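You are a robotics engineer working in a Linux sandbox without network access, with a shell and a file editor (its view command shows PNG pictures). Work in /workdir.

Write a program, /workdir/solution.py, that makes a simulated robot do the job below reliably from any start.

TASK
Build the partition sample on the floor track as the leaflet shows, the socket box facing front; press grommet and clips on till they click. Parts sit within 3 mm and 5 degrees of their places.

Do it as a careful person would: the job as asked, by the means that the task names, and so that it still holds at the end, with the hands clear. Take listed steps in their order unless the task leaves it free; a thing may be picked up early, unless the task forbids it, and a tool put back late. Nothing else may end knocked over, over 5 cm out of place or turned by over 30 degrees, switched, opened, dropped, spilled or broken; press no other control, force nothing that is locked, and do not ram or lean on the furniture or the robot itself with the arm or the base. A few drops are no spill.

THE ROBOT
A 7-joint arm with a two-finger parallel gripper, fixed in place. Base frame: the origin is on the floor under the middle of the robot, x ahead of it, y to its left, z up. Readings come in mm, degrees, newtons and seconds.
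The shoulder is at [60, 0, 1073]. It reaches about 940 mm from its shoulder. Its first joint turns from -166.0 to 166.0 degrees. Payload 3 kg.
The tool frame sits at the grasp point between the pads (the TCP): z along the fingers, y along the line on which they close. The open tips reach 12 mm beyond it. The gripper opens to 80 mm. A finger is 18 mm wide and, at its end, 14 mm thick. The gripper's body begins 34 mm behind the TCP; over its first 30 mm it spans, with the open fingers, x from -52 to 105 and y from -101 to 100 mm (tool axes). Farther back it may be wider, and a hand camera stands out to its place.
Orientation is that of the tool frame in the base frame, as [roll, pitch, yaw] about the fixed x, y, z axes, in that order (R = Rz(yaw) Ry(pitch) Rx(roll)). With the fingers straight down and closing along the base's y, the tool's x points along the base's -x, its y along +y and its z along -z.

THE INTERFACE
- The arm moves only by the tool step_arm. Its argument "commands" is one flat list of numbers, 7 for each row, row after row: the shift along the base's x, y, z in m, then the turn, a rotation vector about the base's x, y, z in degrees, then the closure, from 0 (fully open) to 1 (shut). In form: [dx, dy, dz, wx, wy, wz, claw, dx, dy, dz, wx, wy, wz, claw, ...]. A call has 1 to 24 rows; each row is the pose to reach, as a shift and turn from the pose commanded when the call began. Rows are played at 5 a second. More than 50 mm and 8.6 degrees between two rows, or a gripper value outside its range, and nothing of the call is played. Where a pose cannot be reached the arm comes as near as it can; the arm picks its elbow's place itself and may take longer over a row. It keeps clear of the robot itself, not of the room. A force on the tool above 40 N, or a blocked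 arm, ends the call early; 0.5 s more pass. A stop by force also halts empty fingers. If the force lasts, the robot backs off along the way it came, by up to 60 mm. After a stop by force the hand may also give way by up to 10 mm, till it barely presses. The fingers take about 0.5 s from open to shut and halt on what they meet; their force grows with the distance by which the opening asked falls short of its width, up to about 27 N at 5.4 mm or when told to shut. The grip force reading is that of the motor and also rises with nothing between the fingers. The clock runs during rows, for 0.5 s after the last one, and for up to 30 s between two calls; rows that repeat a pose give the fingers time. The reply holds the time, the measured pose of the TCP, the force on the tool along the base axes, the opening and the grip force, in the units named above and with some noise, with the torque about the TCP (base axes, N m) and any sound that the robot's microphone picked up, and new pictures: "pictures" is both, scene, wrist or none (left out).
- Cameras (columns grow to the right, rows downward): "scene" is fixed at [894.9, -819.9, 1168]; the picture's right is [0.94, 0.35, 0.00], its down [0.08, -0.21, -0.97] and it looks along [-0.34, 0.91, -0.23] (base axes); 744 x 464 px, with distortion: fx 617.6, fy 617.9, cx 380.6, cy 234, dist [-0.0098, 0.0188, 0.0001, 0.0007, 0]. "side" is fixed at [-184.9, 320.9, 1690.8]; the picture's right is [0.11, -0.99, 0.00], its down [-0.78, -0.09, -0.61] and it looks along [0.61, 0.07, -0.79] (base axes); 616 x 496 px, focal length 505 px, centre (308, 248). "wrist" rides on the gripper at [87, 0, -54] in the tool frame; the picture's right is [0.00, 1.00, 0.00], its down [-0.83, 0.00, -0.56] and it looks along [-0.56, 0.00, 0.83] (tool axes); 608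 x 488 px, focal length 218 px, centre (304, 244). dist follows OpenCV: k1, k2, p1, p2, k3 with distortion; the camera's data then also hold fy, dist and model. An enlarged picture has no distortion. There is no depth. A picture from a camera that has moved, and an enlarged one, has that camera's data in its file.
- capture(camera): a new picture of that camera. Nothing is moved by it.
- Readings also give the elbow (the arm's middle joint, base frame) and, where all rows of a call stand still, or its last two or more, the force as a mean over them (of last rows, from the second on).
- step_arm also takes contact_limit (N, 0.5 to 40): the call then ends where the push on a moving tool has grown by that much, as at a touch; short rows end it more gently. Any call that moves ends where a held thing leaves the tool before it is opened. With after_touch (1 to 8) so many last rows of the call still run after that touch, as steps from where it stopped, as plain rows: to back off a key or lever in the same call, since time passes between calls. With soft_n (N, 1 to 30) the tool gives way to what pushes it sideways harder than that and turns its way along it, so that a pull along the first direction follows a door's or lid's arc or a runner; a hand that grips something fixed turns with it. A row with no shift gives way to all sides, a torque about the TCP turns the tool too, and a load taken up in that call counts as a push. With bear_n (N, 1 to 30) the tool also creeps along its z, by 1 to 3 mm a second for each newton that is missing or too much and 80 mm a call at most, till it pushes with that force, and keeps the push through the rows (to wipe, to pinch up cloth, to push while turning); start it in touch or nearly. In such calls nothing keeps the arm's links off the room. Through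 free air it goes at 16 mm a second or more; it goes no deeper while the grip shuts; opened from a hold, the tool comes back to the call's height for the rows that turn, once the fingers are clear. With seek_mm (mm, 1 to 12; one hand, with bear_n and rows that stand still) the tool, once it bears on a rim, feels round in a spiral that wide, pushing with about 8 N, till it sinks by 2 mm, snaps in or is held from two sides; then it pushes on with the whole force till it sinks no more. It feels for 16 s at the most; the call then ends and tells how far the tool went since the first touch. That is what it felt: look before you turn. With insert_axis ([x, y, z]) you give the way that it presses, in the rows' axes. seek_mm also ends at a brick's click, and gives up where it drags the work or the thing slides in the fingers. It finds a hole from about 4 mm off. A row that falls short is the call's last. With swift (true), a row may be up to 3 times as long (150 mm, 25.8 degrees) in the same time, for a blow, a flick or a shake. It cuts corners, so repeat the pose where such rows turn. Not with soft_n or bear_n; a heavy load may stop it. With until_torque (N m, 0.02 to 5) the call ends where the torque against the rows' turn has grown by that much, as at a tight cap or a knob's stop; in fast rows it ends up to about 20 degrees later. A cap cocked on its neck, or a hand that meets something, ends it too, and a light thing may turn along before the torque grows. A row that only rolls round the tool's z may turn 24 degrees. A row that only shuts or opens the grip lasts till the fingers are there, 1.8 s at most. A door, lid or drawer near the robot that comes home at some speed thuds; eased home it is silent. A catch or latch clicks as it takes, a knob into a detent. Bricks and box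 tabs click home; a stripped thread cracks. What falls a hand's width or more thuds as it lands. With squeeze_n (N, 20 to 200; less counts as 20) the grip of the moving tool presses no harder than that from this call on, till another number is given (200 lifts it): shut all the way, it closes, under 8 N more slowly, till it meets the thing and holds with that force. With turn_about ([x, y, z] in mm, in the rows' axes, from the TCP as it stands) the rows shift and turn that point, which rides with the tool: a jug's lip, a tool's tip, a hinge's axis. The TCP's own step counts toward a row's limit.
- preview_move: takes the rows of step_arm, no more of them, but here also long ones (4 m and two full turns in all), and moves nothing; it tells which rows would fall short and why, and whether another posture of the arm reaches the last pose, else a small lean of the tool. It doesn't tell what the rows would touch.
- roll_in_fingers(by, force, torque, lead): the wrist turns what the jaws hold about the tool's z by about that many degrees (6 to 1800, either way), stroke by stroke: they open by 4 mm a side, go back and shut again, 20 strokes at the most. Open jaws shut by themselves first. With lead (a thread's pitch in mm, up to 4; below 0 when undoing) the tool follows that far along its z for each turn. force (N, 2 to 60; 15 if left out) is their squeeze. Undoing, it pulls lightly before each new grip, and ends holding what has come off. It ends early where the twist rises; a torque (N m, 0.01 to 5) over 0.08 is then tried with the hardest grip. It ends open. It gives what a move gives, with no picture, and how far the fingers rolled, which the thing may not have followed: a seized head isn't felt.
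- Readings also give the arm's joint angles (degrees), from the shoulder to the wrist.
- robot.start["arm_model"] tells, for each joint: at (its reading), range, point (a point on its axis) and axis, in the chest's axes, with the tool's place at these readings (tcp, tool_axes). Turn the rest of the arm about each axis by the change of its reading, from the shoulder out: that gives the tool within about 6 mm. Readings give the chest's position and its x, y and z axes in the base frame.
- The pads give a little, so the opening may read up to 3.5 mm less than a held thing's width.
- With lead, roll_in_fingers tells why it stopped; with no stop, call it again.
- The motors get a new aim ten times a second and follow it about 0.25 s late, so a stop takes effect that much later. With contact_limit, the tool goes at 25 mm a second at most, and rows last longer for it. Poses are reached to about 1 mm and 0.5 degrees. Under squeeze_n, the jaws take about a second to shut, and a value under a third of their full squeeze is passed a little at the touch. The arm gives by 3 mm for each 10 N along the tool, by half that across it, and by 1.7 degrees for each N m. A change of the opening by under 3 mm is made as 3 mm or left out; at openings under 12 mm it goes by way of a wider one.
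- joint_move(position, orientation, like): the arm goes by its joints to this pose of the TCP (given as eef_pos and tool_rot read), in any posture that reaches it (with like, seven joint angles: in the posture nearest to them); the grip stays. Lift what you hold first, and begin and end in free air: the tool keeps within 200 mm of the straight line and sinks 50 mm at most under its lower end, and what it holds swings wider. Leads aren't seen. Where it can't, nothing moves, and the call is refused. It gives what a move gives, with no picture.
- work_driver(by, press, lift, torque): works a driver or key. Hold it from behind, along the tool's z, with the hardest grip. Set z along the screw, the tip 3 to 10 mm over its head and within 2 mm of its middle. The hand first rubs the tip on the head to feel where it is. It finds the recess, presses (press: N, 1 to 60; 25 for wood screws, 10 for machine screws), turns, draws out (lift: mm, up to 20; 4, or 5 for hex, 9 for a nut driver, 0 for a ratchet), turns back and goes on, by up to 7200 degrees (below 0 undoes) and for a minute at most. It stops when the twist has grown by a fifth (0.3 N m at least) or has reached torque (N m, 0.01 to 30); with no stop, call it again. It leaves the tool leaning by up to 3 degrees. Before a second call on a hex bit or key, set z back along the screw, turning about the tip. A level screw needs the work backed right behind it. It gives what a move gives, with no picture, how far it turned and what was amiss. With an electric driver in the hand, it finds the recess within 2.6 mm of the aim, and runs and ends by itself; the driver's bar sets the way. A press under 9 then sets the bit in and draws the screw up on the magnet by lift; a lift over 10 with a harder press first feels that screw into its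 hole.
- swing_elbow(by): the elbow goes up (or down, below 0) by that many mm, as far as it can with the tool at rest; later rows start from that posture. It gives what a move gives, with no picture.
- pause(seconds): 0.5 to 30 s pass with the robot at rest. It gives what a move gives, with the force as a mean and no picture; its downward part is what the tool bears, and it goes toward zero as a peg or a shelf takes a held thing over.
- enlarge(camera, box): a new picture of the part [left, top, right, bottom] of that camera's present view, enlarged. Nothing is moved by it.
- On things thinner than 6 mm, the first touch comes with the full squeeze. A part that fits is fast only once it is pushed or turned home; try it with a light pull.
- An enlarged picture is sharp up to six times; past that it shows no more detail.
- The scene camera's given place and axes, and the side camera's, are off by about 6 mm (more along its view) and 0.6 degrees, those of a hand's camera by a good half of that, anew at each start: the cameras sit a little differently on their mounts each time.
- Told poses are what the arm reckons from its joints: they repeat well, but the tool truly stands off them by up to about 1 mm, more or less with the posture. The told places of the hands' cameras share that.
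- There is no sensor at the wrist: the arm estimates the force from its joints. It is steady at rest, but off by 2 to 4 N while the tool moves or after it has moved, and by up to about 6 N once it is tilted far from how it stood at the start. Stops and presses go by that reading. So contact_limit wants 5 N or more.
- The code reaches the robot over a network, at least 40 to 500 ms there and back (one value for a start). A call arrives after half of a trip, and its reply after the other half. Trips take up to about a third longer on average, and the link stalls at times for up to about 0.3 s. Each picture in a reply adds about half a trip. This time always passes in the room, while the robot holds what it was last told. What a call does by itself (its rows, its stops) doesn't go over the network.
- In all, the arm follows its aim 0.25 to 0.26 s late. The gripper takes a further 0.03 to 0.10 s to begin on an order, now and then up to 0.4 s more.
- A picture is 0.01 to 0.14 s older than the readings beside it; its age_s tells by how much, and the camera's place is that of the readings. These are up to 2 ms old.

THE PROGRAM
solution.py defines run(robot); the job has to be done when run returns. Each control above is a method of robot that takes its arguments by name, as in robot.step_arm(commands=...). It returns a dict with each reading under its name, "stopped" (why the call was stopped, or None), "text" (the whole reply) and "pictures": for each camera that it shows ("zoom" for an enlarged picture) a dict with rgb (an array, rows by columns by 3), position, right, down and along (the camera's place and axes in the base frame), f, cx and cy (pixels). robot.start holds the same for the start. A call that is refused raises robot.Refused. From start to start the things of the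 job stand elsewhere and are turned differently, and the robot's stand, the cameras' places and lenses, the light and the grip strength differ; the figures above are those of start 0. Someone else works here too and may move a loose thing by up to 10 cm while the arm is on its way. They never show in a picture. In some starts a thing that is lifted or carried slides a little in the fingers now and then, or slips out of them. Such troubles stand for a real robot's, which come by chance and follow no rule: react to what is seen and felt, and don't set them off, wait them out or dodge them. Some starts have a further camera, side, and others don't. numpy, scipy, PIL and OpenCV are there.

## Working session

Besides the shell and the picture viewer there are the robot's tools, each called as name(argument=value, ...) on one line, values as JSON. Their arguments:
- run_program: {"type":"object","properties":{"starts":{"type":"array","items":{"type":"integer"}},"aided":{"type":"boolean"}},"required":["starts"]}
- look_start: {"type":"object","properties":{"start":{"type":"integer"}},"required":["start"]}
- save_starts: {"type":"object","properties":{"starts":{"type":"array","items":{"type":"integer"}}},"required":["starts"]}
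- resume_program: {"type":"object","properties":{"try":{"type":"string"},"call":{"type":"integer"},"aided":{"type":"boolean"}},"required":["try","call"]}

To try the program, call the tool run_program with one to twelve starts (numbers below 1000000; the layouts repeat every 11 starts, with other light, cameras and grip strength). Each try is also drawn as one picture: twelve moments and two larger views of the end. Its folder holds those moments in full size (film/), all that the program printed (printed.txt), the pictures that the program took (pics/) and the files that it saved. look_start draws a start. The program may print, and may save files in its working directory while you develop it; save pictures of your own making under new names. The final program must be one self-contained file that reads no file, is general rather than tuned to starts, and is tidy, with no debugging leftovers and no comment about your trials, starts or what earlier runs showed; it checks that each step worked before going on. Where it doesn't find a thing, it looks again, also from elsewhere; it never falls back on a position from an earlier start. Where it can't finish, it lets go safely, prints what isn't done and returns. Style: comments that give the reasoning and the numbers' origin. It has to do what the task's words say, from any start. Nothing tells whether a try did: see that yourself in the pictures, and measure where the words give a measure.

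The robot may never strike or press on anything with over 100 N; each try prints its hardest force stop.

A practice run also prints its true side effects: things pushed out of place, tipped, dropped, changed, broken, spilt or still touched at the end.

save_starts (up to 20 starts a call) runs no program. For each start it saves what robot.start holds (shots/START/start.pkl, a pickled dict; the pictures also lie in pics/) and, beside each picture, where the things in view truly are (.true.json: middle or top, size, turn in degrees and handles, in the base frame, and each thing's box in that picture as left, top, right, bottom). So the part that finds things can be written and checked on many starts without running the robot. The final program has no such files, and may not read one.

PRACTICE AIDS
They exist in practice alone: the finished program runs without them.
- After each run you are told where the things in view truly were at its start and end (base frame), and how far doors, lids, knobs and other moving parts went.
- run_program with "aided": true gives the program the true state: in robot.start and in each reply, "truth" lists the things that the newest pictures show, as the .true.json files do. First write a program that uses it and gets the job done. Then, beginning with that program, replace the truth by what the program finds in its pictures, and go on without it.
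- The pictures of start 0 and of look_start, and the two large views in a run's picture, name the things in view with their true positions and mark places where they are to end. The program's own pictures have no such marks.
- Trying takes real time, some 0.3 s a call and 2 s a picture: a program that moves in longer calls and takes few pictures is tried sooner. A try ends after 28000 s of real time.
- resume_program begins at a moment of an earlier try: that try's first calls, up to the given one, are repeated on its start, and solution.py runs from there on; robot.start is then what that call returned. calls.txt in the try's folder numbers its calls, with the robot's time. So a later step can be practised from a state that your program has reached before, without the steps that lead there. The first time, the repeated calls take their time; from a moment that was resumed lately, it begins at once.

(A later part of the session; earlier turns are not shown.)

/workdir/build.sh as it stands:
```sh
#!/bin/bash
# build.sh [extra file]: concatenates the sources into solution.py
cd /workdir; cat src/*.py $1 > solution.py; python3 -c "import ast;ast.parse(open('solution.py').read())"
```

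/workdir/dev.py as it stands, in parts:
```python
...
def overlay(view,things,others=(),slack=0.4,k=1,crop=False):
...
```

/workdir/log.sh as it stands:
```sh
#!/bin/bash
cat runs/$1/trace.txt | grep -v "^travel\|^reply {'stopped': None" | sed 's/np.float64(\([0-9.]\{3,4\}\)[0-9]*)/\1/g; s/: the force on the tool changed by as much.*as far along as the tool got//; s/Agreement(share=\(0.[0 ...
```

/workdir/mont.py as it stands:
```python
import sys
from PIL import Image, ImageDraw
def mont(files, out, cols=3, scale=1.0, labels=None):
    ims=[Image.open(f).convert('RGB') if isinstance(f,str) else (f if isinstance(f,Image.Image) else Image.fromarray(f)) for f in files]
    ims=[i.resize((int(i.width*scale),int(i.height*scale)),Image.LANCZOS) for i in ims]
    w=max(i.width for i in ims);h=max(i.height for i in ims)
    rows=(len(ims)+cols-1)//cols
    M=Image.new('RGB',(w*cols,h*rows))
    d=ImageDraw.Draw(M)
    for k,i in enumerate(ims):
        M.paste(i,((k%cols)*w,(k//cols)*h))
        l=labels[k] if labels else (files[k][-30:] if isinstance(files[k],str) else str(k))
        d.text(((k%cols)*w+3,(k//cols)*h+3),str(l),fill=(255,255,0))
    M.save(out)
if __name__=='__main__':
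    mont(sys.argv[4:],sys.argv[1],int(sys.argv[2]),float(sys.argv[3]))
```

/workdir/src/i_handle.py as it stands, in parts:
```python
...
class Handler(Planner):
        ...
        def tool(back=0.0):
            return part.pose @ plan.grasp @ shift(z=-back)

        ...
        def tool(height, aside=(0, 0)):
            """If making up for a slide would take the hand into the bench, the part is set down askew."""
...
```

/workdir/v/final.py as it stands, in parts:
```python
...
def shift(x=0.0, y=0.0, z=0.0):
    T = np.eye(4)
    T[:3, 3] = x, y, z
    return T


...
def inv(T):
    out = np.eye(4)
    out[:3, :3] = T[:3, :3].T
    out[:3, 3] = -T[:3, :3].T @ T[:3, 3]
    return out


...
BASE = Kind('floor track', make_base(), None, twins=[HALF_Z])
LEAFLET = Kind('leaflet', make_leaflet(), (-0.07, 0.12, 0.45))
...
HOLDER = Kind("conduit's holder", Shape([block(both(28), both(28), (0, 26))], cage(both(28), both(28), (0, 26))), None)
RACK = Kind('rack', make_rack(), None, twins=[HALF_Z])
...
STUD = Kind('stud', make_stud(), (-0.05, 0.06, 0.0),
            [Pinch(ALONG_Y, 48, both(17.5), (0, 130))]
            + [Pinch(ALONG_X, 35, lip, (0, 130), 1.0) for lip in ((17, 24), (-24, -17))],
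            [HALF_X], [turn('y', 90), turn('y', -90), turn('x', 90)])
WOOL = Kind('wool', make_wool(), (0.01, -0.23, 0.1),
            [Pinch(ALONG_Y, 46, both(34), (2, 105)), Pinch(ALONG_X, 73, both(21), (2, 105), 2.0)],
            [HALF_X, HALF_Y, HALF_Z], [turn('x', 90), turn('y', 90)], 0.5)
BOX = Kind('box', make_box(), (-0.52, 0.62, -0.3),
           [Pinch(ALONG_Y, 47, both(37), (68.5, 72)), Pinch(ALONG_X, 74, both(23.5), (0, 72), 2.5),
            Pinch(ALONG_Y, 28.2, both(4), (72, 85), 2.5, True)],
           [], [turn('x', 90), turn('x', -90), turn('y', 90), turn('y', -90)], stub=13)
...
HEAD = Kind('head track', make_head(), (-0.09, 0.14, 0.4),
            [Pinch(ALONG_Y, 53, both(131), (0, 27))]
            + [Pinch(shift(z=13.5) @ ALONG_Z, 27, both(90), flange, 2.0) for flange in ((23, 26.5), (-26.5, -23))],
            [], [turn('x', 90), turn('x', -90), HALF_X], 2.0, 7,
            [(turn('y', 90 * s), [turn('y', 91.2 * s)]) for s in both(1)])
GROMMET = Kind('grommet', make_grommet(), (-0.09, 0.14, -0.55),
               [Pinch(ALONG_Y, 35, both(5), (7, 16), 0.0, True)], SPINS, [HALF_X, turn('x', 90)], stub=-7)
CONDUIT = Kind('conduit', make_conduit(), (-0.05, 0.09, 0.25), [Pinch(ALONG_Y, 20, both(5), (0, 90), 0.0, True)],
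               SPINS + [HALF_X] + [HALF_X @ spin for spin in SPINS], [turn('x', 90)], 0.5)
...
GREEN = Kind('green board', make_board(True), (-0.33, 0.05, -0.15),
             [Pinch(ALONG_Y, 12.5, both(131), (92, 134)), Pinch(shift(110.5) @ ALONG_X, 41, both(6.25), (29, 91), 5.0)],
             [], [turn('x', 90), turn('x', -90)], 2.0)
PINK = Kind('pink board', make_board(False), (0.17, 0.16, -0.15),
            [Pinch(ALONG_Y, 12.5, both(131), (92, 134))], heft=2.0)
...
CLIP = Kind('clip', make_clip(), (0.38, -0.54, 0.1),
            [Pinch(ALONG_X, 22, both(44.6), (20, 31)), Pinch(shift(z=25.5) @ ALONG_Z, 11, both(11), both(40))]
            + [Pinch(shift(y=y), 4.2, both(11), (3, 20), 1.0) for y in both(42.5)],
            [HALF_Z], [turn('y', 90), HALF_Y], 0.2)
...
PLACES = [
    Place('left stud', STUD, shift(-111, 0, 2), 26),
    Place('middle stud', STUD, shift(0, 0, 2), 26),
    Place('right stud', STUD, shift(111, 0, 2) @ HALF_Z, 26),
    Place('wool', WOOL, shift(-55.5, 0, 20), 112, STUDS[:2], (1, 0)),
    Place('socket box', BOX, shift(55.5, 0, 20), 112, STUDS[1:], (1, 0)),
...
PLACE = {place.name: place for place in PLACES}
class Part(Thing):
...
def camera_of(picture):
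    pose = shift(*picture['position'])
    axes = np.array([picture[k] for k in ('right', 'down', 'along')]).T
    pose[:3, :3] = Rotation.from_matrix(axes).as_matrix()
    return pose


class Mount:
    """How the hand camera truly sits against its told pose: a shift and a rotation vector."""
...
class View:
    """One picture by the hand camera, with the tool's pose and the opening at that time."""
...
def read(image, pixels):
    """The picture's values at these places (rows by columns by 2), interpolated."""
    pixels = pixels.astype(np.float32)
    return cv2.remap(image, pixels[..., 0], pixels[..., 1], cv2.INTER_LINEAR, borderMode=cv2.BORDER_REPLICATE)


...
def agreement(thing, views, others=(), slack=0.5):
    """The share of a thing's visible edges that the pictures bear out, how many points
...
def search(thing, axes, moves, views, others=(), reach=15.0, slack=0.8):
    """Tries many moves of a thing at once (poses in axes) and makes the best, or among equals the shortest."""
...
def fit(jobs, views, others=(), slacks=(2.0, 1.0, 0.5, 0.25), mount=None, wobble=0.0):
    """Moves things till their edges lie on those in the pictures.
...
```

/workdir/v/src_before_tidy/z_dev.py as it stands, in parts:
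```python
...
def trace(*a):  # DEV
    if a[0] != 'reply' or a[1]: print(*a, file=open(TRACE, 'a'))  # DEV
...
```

```bash
cd /workdir && cat > t61.py <<'E'
import glob,re,numpy as np
for d in sorted(glob.glob('runs/02[047]_*')+glob.glob('runs/037_*')+glob.glob('runs/01[47]_*')):
    try: L=open(d+'/trace.txt').read().split('\n')
    except: continue
    num=lambda s:np.array(re.search(r'\[([^\]]*)\]',s).group(1).split(),float)
    c=[l for l in L if l.startswith('calibrated')]
    if not c: continue
    o=num(c[0]); yaw=np.radians(float(c[0].split(']')[1].split()[0])); R=np.array([[np.cos(yaw),np.sin(yaw)],[-np.sin(yaw),np.cos(yaw)]])
    for i,l in enumerate(L):
        if l.startswith('TROUBLE'):
            f=next((x for x in L[i+1:] if x.startswith(('found','TROUBLE','====='))),'')
            g=[x for x in L[:i] if x.startswith('grip')][-1:] or ['']
            if f.startswith('found'):
                p=num(f); print(d[5:],l[8:45].ljust(38),f.split('[')[0][6:].ljust(12),(R@(p-o)[:2]).round(),'r',round(np.hypot(p[0]-60,p[1])),'z',round(p[2]-o[2]+18))
            else: print(d[5:],l[8:60],'|',f[:50])
E
python3 t61.py
```

```text
014_start29 the hand met something on its way to the stud stoppe | ===== middle stud
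014_start29 the fingers met something at the stud None | ===== right stud
014_start29 the fingers met something at the stud None | ===== right stud
014_start29 the fingers met something at the stud None | ===== right stud
014_start29 the fingers met something at the stud None | ===== right stud
014_start29 the grommet is not where it was None   grommet      [413.  94.] r 602 z 9
014_start29 the arm was stopped on its way stoppe  grommet      [370. 113.] r 597 z 9
014_start29 there was no way to take the grommet None | ===== grommet
014_start29 there was no way to take the grommet None | ===== grommet
014_start29 there was no way to take the grommet None | ===== grommet
014_start29 there was no way to take the grommet None | ===== grommet
014_start29 there was no way to take the grommet None | ===== grommet
014_start29 there was no way to take the grommet None | ===== grommet
014_start29 there was no way to take the grommet None | ===== grommet
014_start29 there was no way to take the grommet None | 
014_start30 there is no way to a pose None | ===== right clip
014_start30 there is no way to a pose None | ===== right clip
014_start31 the clip is not where it was None      clip         [212.  25.] r 567 z 12
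014_start31 the clip is out of reach None | ===== left clip
014_start31 the clip is out of reach None | ===== left clip
014_start31 the clip is out of reach None | ===== left clip
014_start31 the clip is out of reach None | ===== left clip
014_start31 the clip is out of reach None | ===== left clip
014_start31 the clip is out of reach None | ===== left clip
014_start31 the clip is out of reach None | ===== left clip
014_start31 the clip is out of reach None | ===== left clip
014_start31 the clip is out of reach None | 
014_start48 the arm was stopped on its way stopped in row 12: th | TROUBLE the pink board was not found None
014_start48 the pink board was not found None | TROUBLE the pink board was not found None
014_start48 the pink board was not found None | TROUBLE the pink board was not found None
014_start48 the pink board was not found None | TROUBLE the pink board was not found None
014_start48 the pink board was not found None | TROUBLE the pink board was not found None
014_start48 the pink board was not found None | TROUBLE the pink board was not found None
014_start48 the pink board was not found None | TROUBLE the pink board was not found None
014_start48 the pink board was not found None | TROUBLE the pink board was not found None
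014_start48 the pink board was not found None | TROUBLE the pink board was not found None
014_start48 the pink board was not found None | 
017_start49 the arm was stopped on its way stoppe  wool         [ 311. -101.] r 581 z 54
017_start49 the arm was stopped on its way stoppe  clip         [ 282. -231.] r 459 z 17
017_start49 the arm was stopped on its way stoppe  clip         [-268. -140.] r 518 z 16
017_start50 the box is not where it was None       box          [375. 131.] r 773 z 44
017_start51 the arm was stopped on its way stoppe  stud         [-282. -160.] r 461 z 66
017_start52 the head track is not where it was No  head track   [ -87. -177.] r 497 z 19
017_start54 the arm was stopped on its way stoppe  head track   [  -7. -162.] r 470 z 18
017_start54 the grommet did not come away stopped  grommet      [ -4. 122.] r 736 z 9
017_start54 the green board does not go in None | TROUBLE the arm was stopped on its way stopped in 
017_start54 the arm was stopped on its way stopped in row 8: the | TROUBLE the green board was not found None
017_start54 the green board was not found None | TROUBLE the green board was not found None
017_start54 the green board was not found None | TROUBLE the green board was not found None
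017_start54 the green board was not found None | TROUBLE the green board was not found None
017_start54 the green board was not found None | TROUBLE the green board was not found None
017_start54 the green board was not found None | TROUBLE the green board was not found None
017_start54 the green board was not found None | TROUBLE the green board was not found None
017_start54 the green board was not found None | TROUBLE the green board was not found None
017_start54 the green board was not found None | 
017_start55 the arm was stopped on its way stoppe  box          [ 535. -114.] r 650 z 24
017_start55 the clip is not where it was None      clip         [ 205. -176.] r 396 z 12
017_start57 the right stud does not go in None | ===== right stud
017_start57 something near the stud has been move  stud         [-373.  199.] r 921 z 67
017_start57 the arm was stopped on its way stoppe  head track   [ -38. -152.] r 459 z 19
017_start59 the box did not come away stopped in   box          [390.   7.] r 755 z 45
017_start59 the arm was stopped on its way stopped in row 18: th | TROUBLE the clip was not found None
017_start59 the clip was not found None | TROUBLE the clip was not found None
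017_start59 the clip was not found None | TROUBLE the clip was not found None
017_start59 the clip was not found None | TROUBLE the clip was not found None
017_start59 the clip was not found None | TROUBLE the clip was not found None
017_start59 the clip was not found None | TROUBLE the clip was not found None
017_start59 the clip was not found None | TROUBLE the clip was not found None
017_start59 the clip was not found None | TROUBLE the clip was not found None
017_start59 the clip was not found None | TROUBLE the clip was not found None
017_start59 the clip was not found None | 
020_start61 the box is not where it was None       box          [339. 139.] r 768 z 44
020_start62 the arm was stopped on its way stoppe  clip         [-444. -180.] r 596 z 17
020_start63 the wool did not come away stopped in  wool         [459.  18.] r 662 z 53
020_start63 the arm was stopped on its way stoppe  box          [480. 173.] r 814 z 24
020_start63 the box is not where it was None       box          [-185. -163.] r 569 z 43
020_start65 the clip is not where it was None      clip         [ 290. -191.] r 408 z 12
020_start66 the arm was stopped on its way stoppe  pink board   [-18.  94.] r 634 z 68
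020_start66 the arm was stopped on its way stoppe  clip         [ 451. -170.] r 549 z 16
024_start69 the grommet is not where it was None   grommet      [  22. -152.] r 441 z 8
024_start70 the stud did not come away stopped in  stud         [-342. -174.] r 674 z 66
024_start70 the arm was stopped on its way stoppe  stud         [-470. -205.] r 742 z 19
024_start70 the clip did not come away stopped in  clip         [-356. -208.] r 657 z 12
024_start70 the clip is not where it was None      clip         [-307. -134.] r 683 z 12
024_start71 the clip is not where it was None      clip         [ 141. -133.] r 479 z 12
024_start73 the arm was stopped on its way stoppe  clip         [-16. 184.] r 616 z 16
024_start73 the arm was stopped on its way stoppe  clip         [-369. -181.] r 527 z 11
024_start73 the arm was stopped on its way stoppe  clip         [-359. -159.] r 528 z 16
024_start73 the arm was stopped on its way stoppe  clip         [-374. -170.] r 536 z 16
024_start73 there was no way to take the clip None | ===== right clip
024_start74 the pink board does not go in None | TROUBLE the pink board met something as it was set
024_start74 the pink board met something as it was set down stop | TROUBLE the pink board met something as it was set
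024_start74 the pink board met something as it was set down stop | TROUBLE the pink board met something as it was set
024_start74 the pink board met something as it was set down stop | TROUBLE the pink board met something as it was set
024_start74 the pink board met something as it was set down stop | TROUBLE the pink board met something as it was set
024_start74 the pink board met something as it was set down stop | TROUBLE the pink board met something as it was set
024_start74 the pink board met something as it was set down stop | TROUBLE the pink board met something as it was set
024_start74 the pink board met something as it was set down stop | TROUBLE the pink board met something as it was set
024_start74 the pink board met something as it was set down stop | TROUBLE the pink board met something as it was set
024_start74 the pink board met something as it was set down stop | 
024_start75 the head track does not go in None | ===== head track
024_start76 the arm was stopped on its way stoppe  pink board   [13. 96.] r 707 z 68
024_start77 the arm was stopped on its way stoppe  grommet      [ 212. -116.] r 454 z 9
024_start77 the pink board did not come away stop  pink board   [-325.   72.] r 711 z 76
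024_start77 the clip is not where it was None      clip         [-294. -168.] r 500 z 16
024_start77 the arm was stopped on its way stoppe  clip         [-238. -155.] r 474 z 12
024_start77 the clip did not come away stopped in  clip         [-379. -186.] r 549 z 12
024_start78 the box is not where it was None       box          [352. 182.] r 895 z 45
024_start78 the arm was stopped on its way stoppe  head track   [ -77. -164.] r 384 z 19
024_start78 there was no way to take the grommet None | ===== grommet
024_start78 the arm was stopped on its way stoppe  clip         [ 298. -145.] r 623 z 17
024_start78 there was no way to take the clip None | ===== right clip
024_start78 there was no way to take the clip None | ===== right clip
024_start78 there was no way to take the clip None | ===== right clip
024_start78 there was no way to take the clip None | ===== right clip
024_start78 there was no way to take the clip None | ===== right clip
024_start78 the arm was stopped on its way stoppe  clip         [-385. -185.] r 397 z 12
024_start78 the fingers met something at the clip None | ===== right clip
024_start78 the fingers met something at the clip None | ===== right clip
024_start78 the fingers met something at the clip None | 
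027_start79 the head track is not where it was No  head track   [  42. -176.] r 417 z 18
027_start79 the clip met something as it was set   clip         [ 401. -194.] r 491 z 16
027_start79 the clip is not where it was None      clip         [-337. -184.] r 600 z 12
027_start79 the clip slipped out of the fingers N  clip         [ 411. -179.] r 509 z 17
027_start80 the conduit did not come away stopped  conduit      [300. -34.] r 591 z 54
027_start83 the arm was stopped on its way stoppe  box          [374.  21.] r 671 z 25
027_start83 the arm was stopped on its way stoppe  box          [371.  -1.] r 650 z 44
027_start83 the clip did not come away stopped in  clip         [ 177. -177.] r 419 z 12
027_start83 the arm was stopped on its way stoppe  clip         [-254. -201.] r 520 z 17
027_start84 the arm was stopped on its way stoppe  stud         [-348.  296.] r 844 z 18
027_start84 the arm was stopped on its way stoppe  clip         [-305. -188.] r 467 z 12
037_start86 the stud did not come away stopped in  stud         [-138.   96.] r 693 z 66
037_start86 the grommet is not where it was None   grommet      [ 41. 129.] r 674 z 9
037_start86 the arm was stopped on its way stoppe  clip         [ 351. -106.] r 479 z 12
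037_start86 the arm was stopped on its way stoppe  clip         [243. -56.] r 491 z 12
037_start86 the arm was stopped on its way stoppe  clip         [369. 205.] r 776 z 12
037_start86 the arm was stopped on its way stoppe  clip         [-242. -130.] r 560 z 12
037_start88 the stud did not come away stopped in  stud         [-195.  203.] r 778 z 66
037_start89 the stud did not come away stopped in  stud         [-424. -176.] r 425 z 67
037_start89 the box did not come away stopped in   box          [401. 114.] r 875 z 44
037_start90 the box is not where it was None       box          [325. 188.] r 806 z 43
```

```bash
cd /workdir && ./build.sh && grep -c DEV solution.py
```

```text
60
```

run_program(starts=[95], aided=true)

```text
start 95: the program ran to its end; ended at 1555 s after 767 calls; force stops 0; side effects: none; picture: runs/049_start95/film.png
truly, at the start (base frame, mm): steel stud middle [748.0, 341.0, 805.0], turned -125.0 degrees; steel stud middle [436.0, 323.0, 805.0], turned 60.0 degrees; steel stud middle [283.0, 420.0, 805.0], turned -2.0 degrees; wool slab middle [628.0, 141.0, 793.0], turned -176.0 degrees; blue socket box middle [580.0, -168.0, 782.0], turned -60.0 degrees; head track middle [320.0, 88.0, 757.0], turned -108.0 degrees; white conduit middle [445.0, -200.0, 793.0], turned 180.0 degrees; green plasterboard middle [488.0, 425.0, 815.0], turned -90.0 degrees; pink plasterboard middle [552.0, 425.0, 815.0], turned -90.0 degrees; black grommet middle [489.0, -299.0, 748.0], turned 37.0 degrees; orange clip middle [286.0, -246.0, 751.0], turned 29.0 degrees; orange clip middle [635.0, -67.0, 751.0], turned -95.0 degrees
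truly, at the end (base frame, mm): steel stud middle [480.0, 99.0, 825.0], turned -90.0 degrees; steel stud middle [480.0, -12.0, 825.0], turned 90.0 degrees; steel stud middle [480.0, 210.0, 825.0], turned -90.0 degrees; wool slab middle [480.0, 154.0, 831.0], turned 90.0 degrees; blue socket box middle [481.0, 44.0, 820.0], turned -90.0 degrees; head track middle [481.0, 100.0, 882.0], turned -90.0 degrees; white conduit middle [481.0, 44.0, 895.0], turned 80.0 degrees; green plasterboard middle [447.0, 99.0, 825.0], turned -90.0 degrees; pink plasterboard middle [514.0, 101.0, 825.0], turned -90.0 degrees; black grommet middle [481.0, 44.0, 893.0], turned 35.0 degrees; orange clip middle [481.0, 200.0, 888.0], turned 90.0 degrees; orange clip middle [481.0, 0.0, 888.0], turned -90.0 degrees; leaflet middle [814.0, 65.0, 873.0], turned -86.0 degrees
left clip: the clip slipped out
```

```bash
cd /workdir && ./log.sh 049_start95 190 | grep -v "^hunt\|^inspect\|^found" | sed -n '/===== head track/,$p' | grep -v "^press\|^reply" | head -120
```

```text
===== head track
plan head track cost 5.4 53 22.0 [-3.48 0. 20.96]
confirm head track [-1.19 0.17 0.43 0.03 -0.05 0.02] A(0.95 272/272) 0.96 51
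confirm head track [-0. -0.12 0.08 0.23 0.14 -0.01] A(0.93 195/195) 0.96 52
grip head track 53 53.2 23.8 [ 0.1 -1.2 0.1] off [-0.47 -0.14 0.55 0.11 0.4 -0.1 ]
hold head track [-0.08 -0.18 0.47 -0.01 -0.12 -0.32] 0.86 145 53 53.2 2 [0.84 0.84 0.85]
base [-1.49 -0. -0.27 0. 0.01 -0.01] A(0.94 16/514) [54]
hold head track [ 0.06 -0.12 -0.23 -0. 0.08 0.11] 0.85 146 55 53.2 1 [0.85 0.85 0.85]
base [-1.49 -0. -0.27 0. 0.01 -0.01] A(0.94 15/1088) [54, 55]
 stud [ 0. 0. 0. -0. 0. 0.] Agreement(share=0.0, count=0, offered=332)
 stud [ 2.2 -0.64 -0.76 0.17 -0.5 -0.48] A(0.76 241/843)
down head track aim [-0.18 0.07] height 0.7 None [-0.3 -0.7 4. ] [ 0. -0.08 0.03] 53.2 0
hold head track [ 0.09 0.04 0.17 -0. -0.01 0.01] 0.85 146 56 53.2 2 [0.85 0.85 0.85]
heights 0.07544279100636686 0.6044264724533502 1.1336104673568315
base [-1.41 0.73 -0.38 -0.04 0.01 0.02] A(0.87 320/614) [57]
 head track [-0.47 0.71 0.23 0.09 0.08 -0.04] A(0.94 238/238)
offset head track [-0.44 0.68 0.23] 0.12292683742452477
===== grommet
plan grommet cost 5.5 35 9.5 [-0. 0. 18.5]
confirm grommet [ 0.16 -0.52 -0.02 -0.37 0.15 0. ] A(0.78 259/259) 0.79 58
confirm grommet [ 0.02 0.45 0.35 0.44 -0.16 -0.01] A(0.84 278/278) 0.86 59
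grip grommet 35 34.2 20.6 [ 0.8 -1.4 0.6] off [ 0.03 0.28 -0.68 0.37 0.37 0.01]
hold grommet [ 0.42 0.18 -0.12 -0.04 0.03 -0.03] 0.80 221 60 34.2 0 [0.79 0.79 0.79]
base [-0.56 0.05 0.29 -0.02 0. -0. ] A(0.76 266/543) [61]
hold grommet [-0.41 -0.55 0.21 -0.03 0.01 -0.02] 0.75 223 62 34.2 0 [0.74 0.74 0.74]
base [-0.53 0.16 0.06 -0.02 0. -0. ] A(0.75 430/953) [61, 62]
 head track [ 1.47 -0.45 0.13 0.44 0.01 0.06] A(0.75 426/511)
down grommet aim [1.05 0.04] height 1.9 stopped in row 8 [-1.2 -0.3 1. ] [ 0.14 -0.29 0.05] 34.2 0
hold grommet [ 0.45 0.46 -0.01 -0.03 0.13 -0.01] 0.78 194 63 34.2 2 [0.77 0.77 0.77]
heights 1.8433365483043929 1.9313340317409544 2.019229715566098
base [-0.21 0.12 0.16 -0.02 0.01 0.02] A(0.74 238/521) [64]
 grommet [-0.56 0.34 -0.43 -0.13 0.05 0. ] A(0.76 258/258)
base [-0. -0.16 0.07 0.05 -0. 0.06] A(0.75 188/450) [65]
 grommet [-0.05 0.73 -0.01 0.03 0.13 -0. ] A(0.86 261/261)
offset grommet [-0.03 0.72 0. ] 0.13046370969678558
===== conduit
plan conduit cost 2.0 20 22.0 [ 0. 0. 80.]
confirm conduit [-0.85 -0.81 -0.15 -0.61 0.62 0. ] A(0.91 168/213) 0.93 66
confirm conduit [-0.47 -0.3 0.13 -0.05 0.38 -0.03] A(0.89 168/213) 0.92 67
grip conduit 20 19.7 34.0 [ 0.1 -0.3 0.7] off [-0.35 -0.05 0.34 0.13 -0.39 0.03]
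hold conduit [ 0.23 -0.56 -0.8 -0.08 -1.59 0.02] 0.87 177 68 19.7 2 [0.81 0.84 0.85]
base [-0. 0.15 -0.1 -0.01 -0.01 0.01] A(0.76 276/605) [69]
hold conduit [ 1.07 0.68 -1.08 0.02 0.15 0.02] 0.86 176 70 19.7 2 [0.84 0.84 0.85]
base [-0.01 0.15 -0.09 -0.01 -0.01 0.01] A(0.76 284/956) [69, 70]
 grommet [ 0.97 0.02 -0.04 0.36 0.26 -0. ] A(0.79 220/541)
down conduit aim [1.02 0.64] height 1.9 None [-1.9 -0.3 6.6] [ 0.07 -0.1 0.03] 19.7 1
hold conduit [-0.26 0.07 1.22 -0. 2.46 0. ] 0.85 90 71 19.7 1 [0.8 0.8 0.79]
heights 0.19777558975155785 0.6321281406601917 1.0664806915688274
base [-0.08 0.13 -0.02 -0. 0. -0. ] A(0.74 131/450) [72]
 conduit [ 0.49 -1.04 0.15 -1.01 0.05 -0. ] A(0.85 124/214)
offset conduit [ 0.53 -0.25 0.14] 1.0124187732385943
===== green board
plan green board cost 3.2 12.5 9.5 [ 0. -0. 136.5]
confirm green board [ 0.08 -0.01 0.52 -0.01 -0.15 0.06] A(0.96 124/124) 0.56 73
slide green board 70 70
confirm green board [ 0.7 0.2 0.14 -0.04 0.17 0.01] A(0.97 118/118) 0.65 74
grip green board 12.5 12.3 34.3 [-0.3 -0.5 0.7] off [-0.19 0.73 -0.63 0.15 0.12 -0.09]
hold green board [ 0.04 -0.41 -0.25 -0. -0.28 0.07] 0.94 62 75 12.3 0 [0.92 0.92 0.92]
hold green board [-0.07 -0.07 4.78 0. 0.29 -0.1 ] 0.92 67 76 12.0 SLID 0 [0.83 0.79 0.79]
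base [-0.06 0.19 0.01 -0. 0. 0.04] A(0.96 80/497) [76]
down green board aim [0. 0.] height 12.2 None [-0.7 -0.4 -0.5] [ 0.05 -0.12 0.03] 12.0 1
hold green board [ 0.09 -0.1 -0.9 0. -0.66 0.12] 0.87 67 77 12.0 0 [0.82 0.82 0.82]
heights 11.614793732102328 12.80953601194377 15.089506113051531
base [-0.43 0.13 0.13 0. 0.01 0.04] A(0.63 159/533) [78]
 green board [-0.37 -0.14 0.07 0.16 -0.4 0.11] A(0.95 124/124)
base [-0.36 -0.05 -0.11 0. 0.02 0.08] A(0.77 734/1723) [78, 79, 80]
MEASURED green board [ 0.29 -0.1 0. ] 0.13324101700507876 A(0.87 617/754) [78, 79, 80]
offset green board [ 0.29 -0.1 0. ] 0.13324101700507876
===== pink board
plan pink board cost 2.9 12.5 9.5 [ 0. -0. 136.5]
confirm pink board [-0.14 0.24 0.51 -0.03 -0.11 0.06] A(0.97 124/124) 0.51 81
slide pink board 70 70
confirm pink board [ 0.98 0.01 -0.09 0. 0.12 0.02] A(0.97 118/118) 0.52 82
slide pink board 67 67
grip pink board 12.5 12.3 33.8 [-0.5 -1. 1.1] off [-0.06 0.33 0.06 0.1 0.02 0. ]
hold pink board [ 0.03 -0.39 0.06 -0. -0.26 0.05] 0.96 64 83 12.3 0 [0.94 0.94 0.94]
hold pink board [-0.07 0.02 0.61 -0. 0.52 -0.03] 0.94 64 84 12.3 0 [0.91 0.9 0.9 ]
base [-0.05 0.11 0.03 0. 0. 0.02] A(0.95 77/495) [84]
down pink board aim [0. 0.] height 12.8 None [-1.2 -1.5 -1.8] [ 0.15 -0.24 -0.04] 12.3 1
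hold pink board [ 0.02 0.34 -0.5 0. -0.16 -0.03] 0.96 64 85 12.3 0 [0.95 0.95 0.95]
heights 13.275651478962857 13.497604827759524 13.719558176556195
base [ 0.01 -0.78 0.47 0.03 -0. 0.07] A(0.66 158/533) [86]
 pink board [-0.63 0.26 0.07 -0.31 0.11 0.05] A(0.88 124/124)
base [-0.62 -0.19 -0. -0. 0.02 0.03] A(0.77 522/1669) [86, 87, 88]
MEASURED pink board [-0.12 0.35 0. ] 0.900783922684171 A(0.93 381/615) [86, 87, 88]
offset pink board [-0.12 0.35 0. ] 0.900783922684171
===== left clip
detour clip cost 14.8 4.2 9.5 [-17.38 -42.5 10.57]
confirm clip [ 0.26 -0.32 0.57 -0.34 0.37 -0.43] A(0.94 218/218) 0.95 89
confirm clip [-0.26 -0.08 -0.04 -0.2 -0.02 0.26] A(0.92 214/214) 0.75 90
grip clip 4.2 3.1 33.6 [-1.6 0.4 1.1] off [-0.26 0.24 0.01 0.21 0.06 0.01]
hold clip [-0.7 -0.4 0.72 -0.03 0.46 0.26] 0.93 188 91 3.1 0 [0.92 0.91 0.91]
TROUBLE the arm was stopped on its way stopped in row 6: the held thing left the tool; the commanded pose is now the measured one
fallen clip [(0.74, 6, 0, array([ 546., -104., 757.])), (0.74, 6, 0, array([ 546., -104., 757.])), (0.74, 6, 0, array([ 546., -104., 757.]))]
examine clip 0.87 [203.45 65.25 -2.05] up [ 0. -0. -1.] low 0.4 [96, 97]
===== left clip
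detour clip cost 2.8 11.0 16.0 [-8.49 -1.5 25.5 ]
confirm clip [ 0.19 -0.11 -0.29 -0.15 -0.04 -0.51] A(0.92 170/170) 0.90 98
confirm clip [-0.27 0.64 0.01 0.05 0.27 0.34] A(0.96 157/157) 0.79 99
grip clip 11.0 10.6 33.6 [ 0.3 -1.6 0.3] off [-0.11 0.28 -0.65 0.19 -0.46 0.32]
hold clip [ 0.24 -0.56 -0.13 0. -0.03 -0.14] 0.96 105 100 10.6 0 [0.95 0.95 0.95]
hold clip [ 0.71 0.67 0.12 -0.02 0. 0.09] 0.96 106 101 10.6 2 [0.95 0.95 0.95]
set down [-0.06 0.26 0.09 -0.04 -0.03 0.07] None [ 0.2 -1.1 3. ]
lies [ 0.16 1.84 -0.28 -0.55 -0. -0. ]
confirm clip [ 0.05 0.03 -0.01 0.01 0.05 -0.04] A(0.95 169/169) 0.97 103
detour clip cost 14.8 4.2 9.5 [-17.38 42.5 10.57]
confirm clip [ 0.03 -0.59 -0.09 0.05 0.71 0.22] A(0.96 218/218) 0.97 104
confirm clip [-0.55 -0.17 -0.15 0.22 -0.39 -0.01] A(0.92 215/215) 0.66 105
grip clip 4.2 2.9 34.2 [-1.1 -0.1 1.6] off [ 0.56 0.15 -0.12 0.06 0.02 0.07]
hold clip [-0.14 -0.21 -0.18 0.01 0.46 -0.24] 0.92 187 106 2.9 2 [0.91 0.91 0.91]
hold clip [-0.85 0.11 -0.06 0.05 -0.16 -0.24] 0.92 180 107 2.9 2 [0.91 0.91 0.92]
set down [-0.69 -0.02 0.04 0.26 -0.11 0. ] None [ 1.2 -1. -0.5]
lies [-4.33 -0.46 -0.19 0. -0. -0.26]
confirm clip [ 0.52 0.77 -0.59 1.48 -1.02 0.11] A(0.92 169/169) 0.96 109
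plan left clip cost 2.7 22.0 12.0 [-0. -0. 30.98]
confirm clip [ 0.17 -1.68 0.05 -0.51 0.35 -0.12] A(0.92 165/165) 0.93 110
confirm clip [-0.08 -0.16 0.12 -0.9 0.59 -0.07] A(0.92 163/163) 0.95 111
grip clip 22.0 21.4 20.5 [-0.1 -0.2 0.2] off [-0.17 0.31 -0.2 0.36 0.25 0.06]
hold clip [-0.32 -0.78 0.08 -0.04 -0.25 0.01] 0.91 128 112 21.4 0 [0.89 0.89 0.89]
base [-1.1 -0.05 0.09 0. 0. 0.05] A(0.90 115/582) [113]
```

```bash
cd /workdir && cat runs/048_start95/pics/652_zoom.json; cat dev.py | head -60; grep -h "down .* clip" runs/0[234]*/trace.txt | sed 's/  */ /g' | awk '{for(i=1;i<=NF;i++) if($i=="height") print $(i+1), $(i+2)}' | sort -n | uniq -c | tail -30
```

```text
{"position": [506.4, 199.5, 1006.9], "right": [0.0071, -1.0, 0.0024], "down": [-0.8304, -0.0046, 0.5571], "along": [-0.5571, -0.0059, -0.8305], "f": 304.1, "cx": 183.1, "cy": 341.0, "age_s": 0.108}import glob,pickle,sys,time
for f in sorted(glob.glob('/workdir/src/*.py')): exec(compile(open(f).read(),f,'exec'))
from mont import mont
TRACE='/dev/stdout'
np.set_printoptions(precision=2,suppress=True,linewidth=170)
def overlay(view,things,others=(),slack=0.4,k=1,crop=False):
    im=cv2.resize(view.rgb,None,fx=k,fy=k,interpolation=cv2.INTER_CUBIC)
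    for th in things:
        t=Trace(th,view,others,1.0)
        if not t.count: continue
        m,w,_=t.match(slack)
        for p,ww in zip(t.pixels,w):
            c=tuple(int(x) for x in ((p+.5)*k-.5)*16)
            cv2.circle(im,c,14,(0,255,0) if ww>.3 else (255,0,0),-1,cv2.LINE_AA,4)
    return im
def oldviews(S,mount):
    out=[]
    for s in S:
        T=np.eye(4);T[:3,:3]=s['R'];T[:3,3]=s['p']
        out.append(View(s['pic'],mount,T,80))
    return out
def section(views,pose,axis,rng,a,b,k=12,step=2.0):
    """votes for edges parallel to axis, over the cross-section a x b"""
    oth=[i for i in range(3) if i!=axis]
    A,Bv=np.meshgrid(np.arange(a[0],a[1],1/k),np.arange(b[1],b[0],-1/k))
    tot=np.zeros(A.shape);cnt=np.zeros(A.shape)
    for v in views:
        g=cv2.GaussianBlur(v.image,(0,0),.7)
        acc=np.zeros(A.shape+(3,));n=np.zeros(A.shape)
        for t in np.arange(rng[0],rng[1],step):
            L=np.zeros(A.shape+(3,));L[...,axis]=t;L[...,oth[0]]=A;L[...,oth[1]]=Bv
            px,_=v.project(apply(pose,L)); L[...,axis]+=1
            tg=unit(v.project(apply(pose,L))[0]-px); nr=tg[...,::-1]*(-1,1)
            ok=v.inside(px)
            acc+=(read(g,px+.5*nr)-read(g,px-.5*nr))*ok[...,None]; n+=ok
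        e=np.linalg.norm(acc,axis=2)/np.maximum(n,1)
        e=e/(e+.04)
        tot+=e*(n>2);cnt+=(n>2)
    im=tot/np.maximum(cnt,1); im=(np.clip(im/im.max(),0,1)**2*255).astype(np.uint8)
    im=cv2.cvtColor(im,cv2.COLOR_GRAY2RGB)
    st=5 if k>=8 else 10
    for x in range(int(np.ceil(a[0]/st))*st,int(a[1]),st):
        px=int((x-a[0])*k); im[::6,px]=(255,0,0); cv2.putText(im,str(x),(px-10,10),0,.35,(255,255,0))
    for y in range(int(np.floor(b[0]/st)+1)*st,int(b[1]),st):
        py=int((b[1]-y)*k); im[py,::6]=(255,0,0); cv2.putText(im,str(y),(0,py),0,.35,(255,255,0))
    return im
def edge_offsets(thing,views,others=(),slack=.6):
    """per-edge offsets (thing frame) and ring radius changes"""
    tr=[t for t in (Trace(thing,v,others,2.5*slack) for v in views) if t.count]
    M=thing.shape.marks
    for ln in np.unique(M[:,6]):
        mk=M[M[:,6]==ln]; ring=np.ptp(mk[:,3])>.5; c=mk[:,:3].mean(0)
        J=[];r=[];w=[]
        for t in tr:
            m,ww,seen=t.match(slack); s=t.line==ln
            own=(t.slopes(seen)@(inv(t.view.camera)@thing.pose_in(t.view))[:3,:3])[s]
            J.append(np.c_[own,(own*unit(t.local[s]-c)).sum(1)*ring]);r.append(m[s]);w.append(ww[s])
        J=np.vstack(J);r=np.concatenate(r);w=np.concatenate(w)
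        if not len(w): print(int(ln),'unseen',c); continue
        ww=w
      1 2.7 None
      1 2.9 None
      1 3.1 None
      2 3.2 None
      2 3.3 None
      2 3.4 None
      7 3.5 None
      4 3.6 None
      5 3.7 None
      8 3.8 None
      7 3.9 None
      4 4.0 None
      5 4.1 None
      3 4.2 None
      3 4.3 None
      1 4.4 None
      2 4.5 None
      2 4.6 None
      1 4.7 None
```

```bash
cd /workdir && cat > t62.py <<'E'
from dev import *
import json
from PIL import Image
f=open('runs/049_start95/steps.pkl','rb'); SS=[]
while True:
    try: SS.append(pickle.load(f))
    except EOFError: break
S=SS[10]
KK={k.name:k for k in (BASE,LEAFLET,HOLDER,RACK,STUD,WOOL,BOX,HEAD,GROMMET,CONDUIT,GREEN,PINK,CLIP)}
m=Mount(); m.six=S['six']
w=json.load(open('runs/048_start95/pics/000_wrist.json')); 
import os
st=pickle.load(open('shots/7/start.pkl','rb')); T=shift(*st['eef_pos']); T[:3,:3]=Rotation.from_euler('xyz',st['tool_rot'],degrees=True).as_matrix(); SEAT=inv(T)@camera_of(st['pictures']['wrist'])
def V(n,width=21.4):
    d=json.load(open(f'runs/048_start95/pics/{n}_zoom.json')); d['rgb']=np.array(Image.open(f'runs/048_start95/pics/{n}_zoom.png').convert('RGB'))
    return View(d,m,camera_of(d)@inv(SEAT),width)
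home=S['home']; base=Part(BASE,home)
built={p.name:Part(p.kind,home@p.pose) for p in PLACES[:10]}
ims=[]
for n in (652,656,663):
    v=V(n); clip=Part(CLIP,inv(v.tool)@home@PLACE['left clip'].pose); clip.held=True
    if n==652: pass
    clip.pose[:3,3]=0; clip.pose=shift(0,0,0)@clip.pose@shift(0,0,-31)
    oth=[base]+list(built.values())
    fit([(clip,np.eye(4),(2,2,2,1,1,1))],[v],oth)
    head=Part(HEAD,home@PLACE['head track'].pose); o2=[t for t in oth if t is not built['head track']]+[clip]
    fit([(head,np.eye(4),(1.5,1,.3,.01,.01,.2))],[v],o2,(1.5,1,.5,.25))
    b=Part(BASE,home); fit([(b,np.eye(4),(0.6,0.6,0.4,.04,.04,.1))],[v],list(built.values())+[clip],(1,.5,.25))
    print(n,'clip',six(inv(home@PLACE['left clip'].pose)@v.tool@clip.pose),agreement(clip,[v],oth),'\n head',six(inv(home@PLACE['head track'].pose)@head.pose),agreement(head,[v],o2),'\n base',six(inv(home)@b.pose))
    ims.append(overlay(v,[clip,head],o2,k=1))
mont(ims,'v/a.png',3)
E
python3 t62.py
```

```text
652 clip [  0.74 -60.1   51.04  -0.28  -0.15   0.56] Agreement(share=0.9441272802106532, count=101, offered=101) 
 head [-0.25 -0.71  0.11 -0.   -0.    0.17] Agreement(share=0.9315304353561016, count=151, offered=180) 
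 base [-1.58 -0.36  0.68 -0.   -0.01  0.04]
656 clip [-0.53 -0.53 31.81 -0.04 -0.11  0.05] Agreement(share=0.9536739985497387, count=129, offered=129) 
 head [ 0.21  0.51  1.01 -0.    0.   -0.07] Agreement(share=0.9556719564818612, count=75, offered=156) 
 base [-0.85 -0.56  0.19  0.    0.    0.04]
663 clip [-2.81  0.05  7.06  0.18 -0.12  0.03] Agreement(share=0.9399930612106028, count=129, offered=129) 
 head [-0.11  0.1   0.28 -0.    0.   -0.02] Agreement(share=0.8734447566169153, count=41, offered=105) 
 base [-0.91  0.    0.12  0.    0.    0.  ]
```

View /workdir/v/a.png

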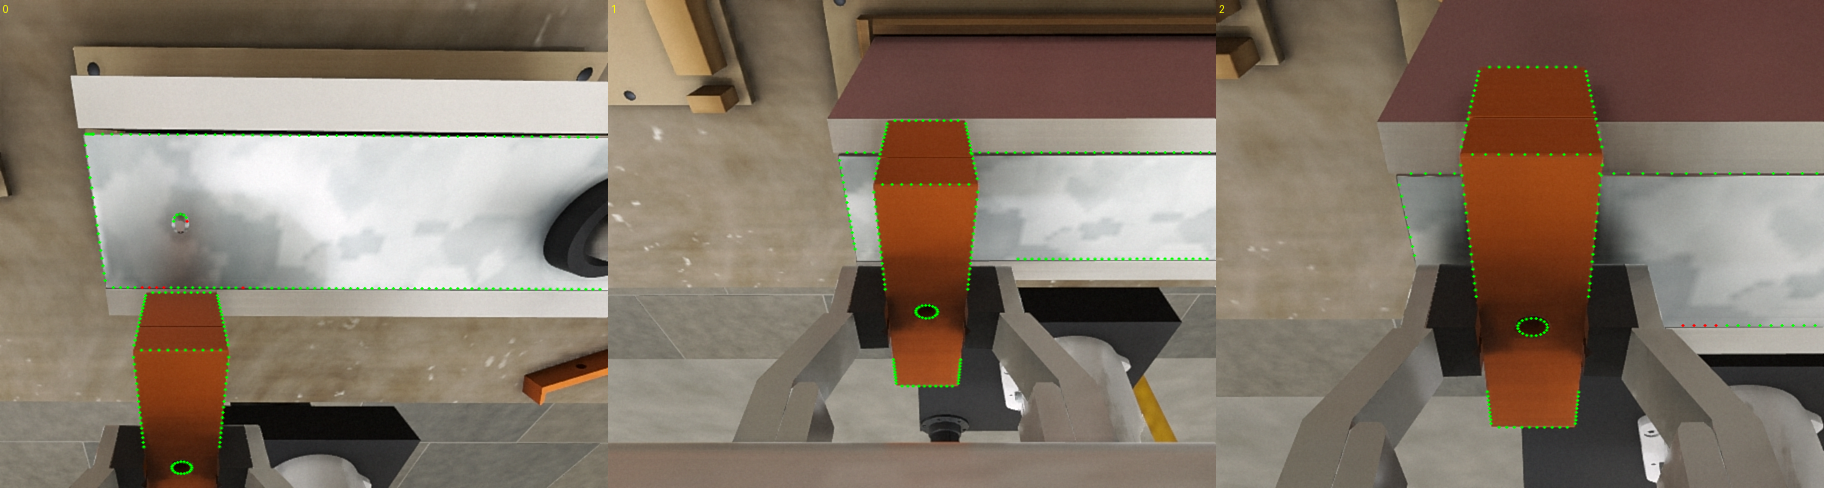

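```bash
cd /workdir && cp -r src v/src_final1 && grep -h -A3 "^down .* clip" runs/0[234]*/trace.txt | grep "^heights" | awk '{printf "%.1f/%.1f ",$3,$4}' | tr ' ' '\n' | sort -n | tail -8 | tr '\n' ' '; echo; cat sim.py; cat sub.py; grep -n "def square_up" -A28 src/e_tumble.py
```

```text
4.6/4.6 4.6/4.8 4.6/4.8 4.7/4.9 4.7/4.9 4.7/4.9 4.8/4.9 4.9/5.1 
"""Kinematic stand-in for the robot: checks plans and ways without pictures."""
from t3 import *
import dev
class Kin:
    Refused=Exception
    def __init__(s,n):
        s.start=FakeRobot(n).start; s.chain=Chain(s.start); s.chain.low,s.chain.high=(np.array(s.start['arm_model']['range'])+(1,-1)).T; s.chain.low[3]=28
        s.pose=shift(*s.start['eef_pos']); s.pose[:3,:3]=Rotation.from_euler('xyz',s.start['tool_rot'],degrees=True).as_matrix()
        s.joints=np.array(s.start['joint angles']); s.width=80; s.block=0; s.rows=0
    def reply(s,text=''):
        return {'eef_pos':s.pose[:3,3].copy(),'tool_rot':Rotation.from_matrix(s.pose[:3,:3]).as_euler('xyz',degrees=True),'joint angles':s.joints,'width':s.width,'grasp_force':0,'wrist_force':[0,0,0],'ft_torque':[0,0,0],'stopped':None,'text':text}
    def step_arm(s,commands,**k):
        rows=np.array(commands).reshape(-1,7); P=[]
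        for r in rows:
            p=shift(*s.pose[:3,3]+1000*r[:3]); p[:3,:3]=Rotation.from_rotvec(r[3:6],degrees=True).as_matrix()@s.pose[:3,:3]; P.append(p)
        s.rows+=len(P); text=''
        for p in P[3::4]+P[-1:]:
            if max(apart(p,s.pose))<1e-3: continue
            j,ok=s.chain.solve([p],s.joints); s.joints=j[0]
            if ok[0]: s.pose=p
            else: s.pose=s.chain.forward(j)[0][0]; text='out of reach'
        s.width=max(s.block,80*(1-rows[-1,6]))
        return s.reply(text)
    def pause(s,**k): return s.reply()
    def swing_elbow(s,**k): return s.reply()
LOG=[]
dev.trace=lambda *a: LOG.append(a)
class Sim(Builder):
    def still_photo(s,*a,**k): return None
    def review(s,v): return True
    def confirm(s,*a): pass
    def check_hold(s,v): pass
    def refit(s,*a): pass
    def seen_at(s,p,v): return p.pose
    def measure(s,name): s.built[name].pose=s.base.pose@PLACE[name].pose
    def survey(s): return []
    def feel_height(s,v): pass
    def take(s,part,plan):
        s.arm.robot.block=plan.width-.5; s.takes.append((part.kind.name,describe(part,plan))); Builder.take(s,part,plan)
    def let_go(s,lies): s.arm.robot.block=0; Builder.let_go(s,lies)
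    def press(s,name,*a): Builder.press(s,name,40,1); s.clicked.add(name)
dev.has_slid=lambda *a: False
dev.seat=lambda *a,**k: None
dev.print=lambda *a,**k: LOG.append(a)
def sim_world(n):
    import t3
    keep=t3.FakeRobot; t3.FakeRobot=Kin
    m,B=world(n,Sim); t3.FakeRobot=keep
    m.takes=[]; m.fixtures.append(Thing(PROP,m.fixtures[1].pose)); m.arm.opening=0
    return m,B
def finish(m,B,upto):
    for place in PLACES:
        if place.name==upto: break
        ps=[q for q in m.loose() if q.kind is place.kind]
        p=min(ps,key=lambda q:np.linalg.norm(q.middle-m.chain.shoulder))
        if p.kind in BOARDS: m.slots.append(p.pose)
        p.pose=B@place.pose; m.built[place.name]=p; m.clicked.add(place.name)
def one_step(m,name):
    keep=dev.PLACES; dev.PLACES=[PLACE[name]]
    try: m.build()
    finally: dev.PLACES=keep
    return m.done(PLACE[name])
def troubles(): return [str(a[1]) for a in LOG if a[0]=='TROUBLE']
if __name__=='__main__':
    for n in map(int,sys.argv[1:]):
        m,B=sim_world(n); LOG.clear(); t=time.time(); m.build()
        print(n,all(map(m.done,PLACES)),len(m.takes),'takes',m.arm.robot.rows,'rows %.0fs'%(time.time()-t),troubles())
        for k in m.takes:
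            if float(k[1].split()[1])>7: print('    ',*k)
def sub(p,a,b):
    p='/workdir/src/'+p; s=open(p).read(); assert s.count(a)==1,(p,s.count(a),a); open(p,'w').write(s.replace(a,b))
def span(p,a,b,new):
    p='/workdir/src/'+p; s=open(p).read(); i=s.index(a); j=s.index(b,i) if b else len(s); open(p,'w').write(s[:i]+new+s[j:])
173:def square_up(part, views, others, bench):
174-    """A part that nearly rests on the bench does so exactly. A round one's spin can't be seen, and is chosen."""
175-    if part.kind in ROUND:
176-        part.pose = part.pose @ turn('z', heading(part.pose[2, :2]))
177-    for rest in part.kind.lies:
178-        tilt = np.cross(part.pose[:3, :3] @ rest[2, :3], (0, 0, 1))
179-        level = part.pose[2, :3] @ rest[2, :3] > 0.99 and np.linalg.norm(tilt) * part.shape.radius < 2
180-        if level and lowest([part]) < bench + 2:
181-            part.pose = moved(part.pose, level_axes(part), twist(np.r_[0, 0, 0, tilt]))
182-            part.pose = shift(z=bench - lowest([part])) @ part.pose
183-            seat(part, views, others, 2)
184-
185-
186-def credence(part, views, things):
187-    """As worth. A fallen part may have pushed a known thing aside, so cutting through one only counts against it."""
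188-    return worth(part, views, things) * is_new(part, things) * (3 + has_room(part, things)) / 4
189-
190-
191-def hunt_fallen(kind, rests, views, things, floor, half, last):
192-    """Parts of a kind, at rest or in any other pose, that the views seem to show, the surest first."""
193-    poses = [part.pose for part in hunt(kind, rests, views, things, floor, (half, half))]
194-    parts = [Part(kind, pose) for pose in distinct(kind, poses + swarm(kind, views, things, floor, half, last))]
195-    for part in parts:
196-        fit_freely(part, views, things, floor[2, 3])
197-    scores = [credence(part, views, things) for part in parts]
198-    trace('fallen', kind.name, [(round(score, 2), round(clearance([part], things, 6)), round(lowest([part]) - floor[2, 3]), part.middle.round()) for part, score in zip(parts, scores)])  # DEV
199-    poses = [parts[i].pose for i in np.argsort(scores)[::-1] if scores[i] > DOUBTFUL]
200-    return [Part(kind, pose) for pose in distinct(kind, poses)]
201-
```

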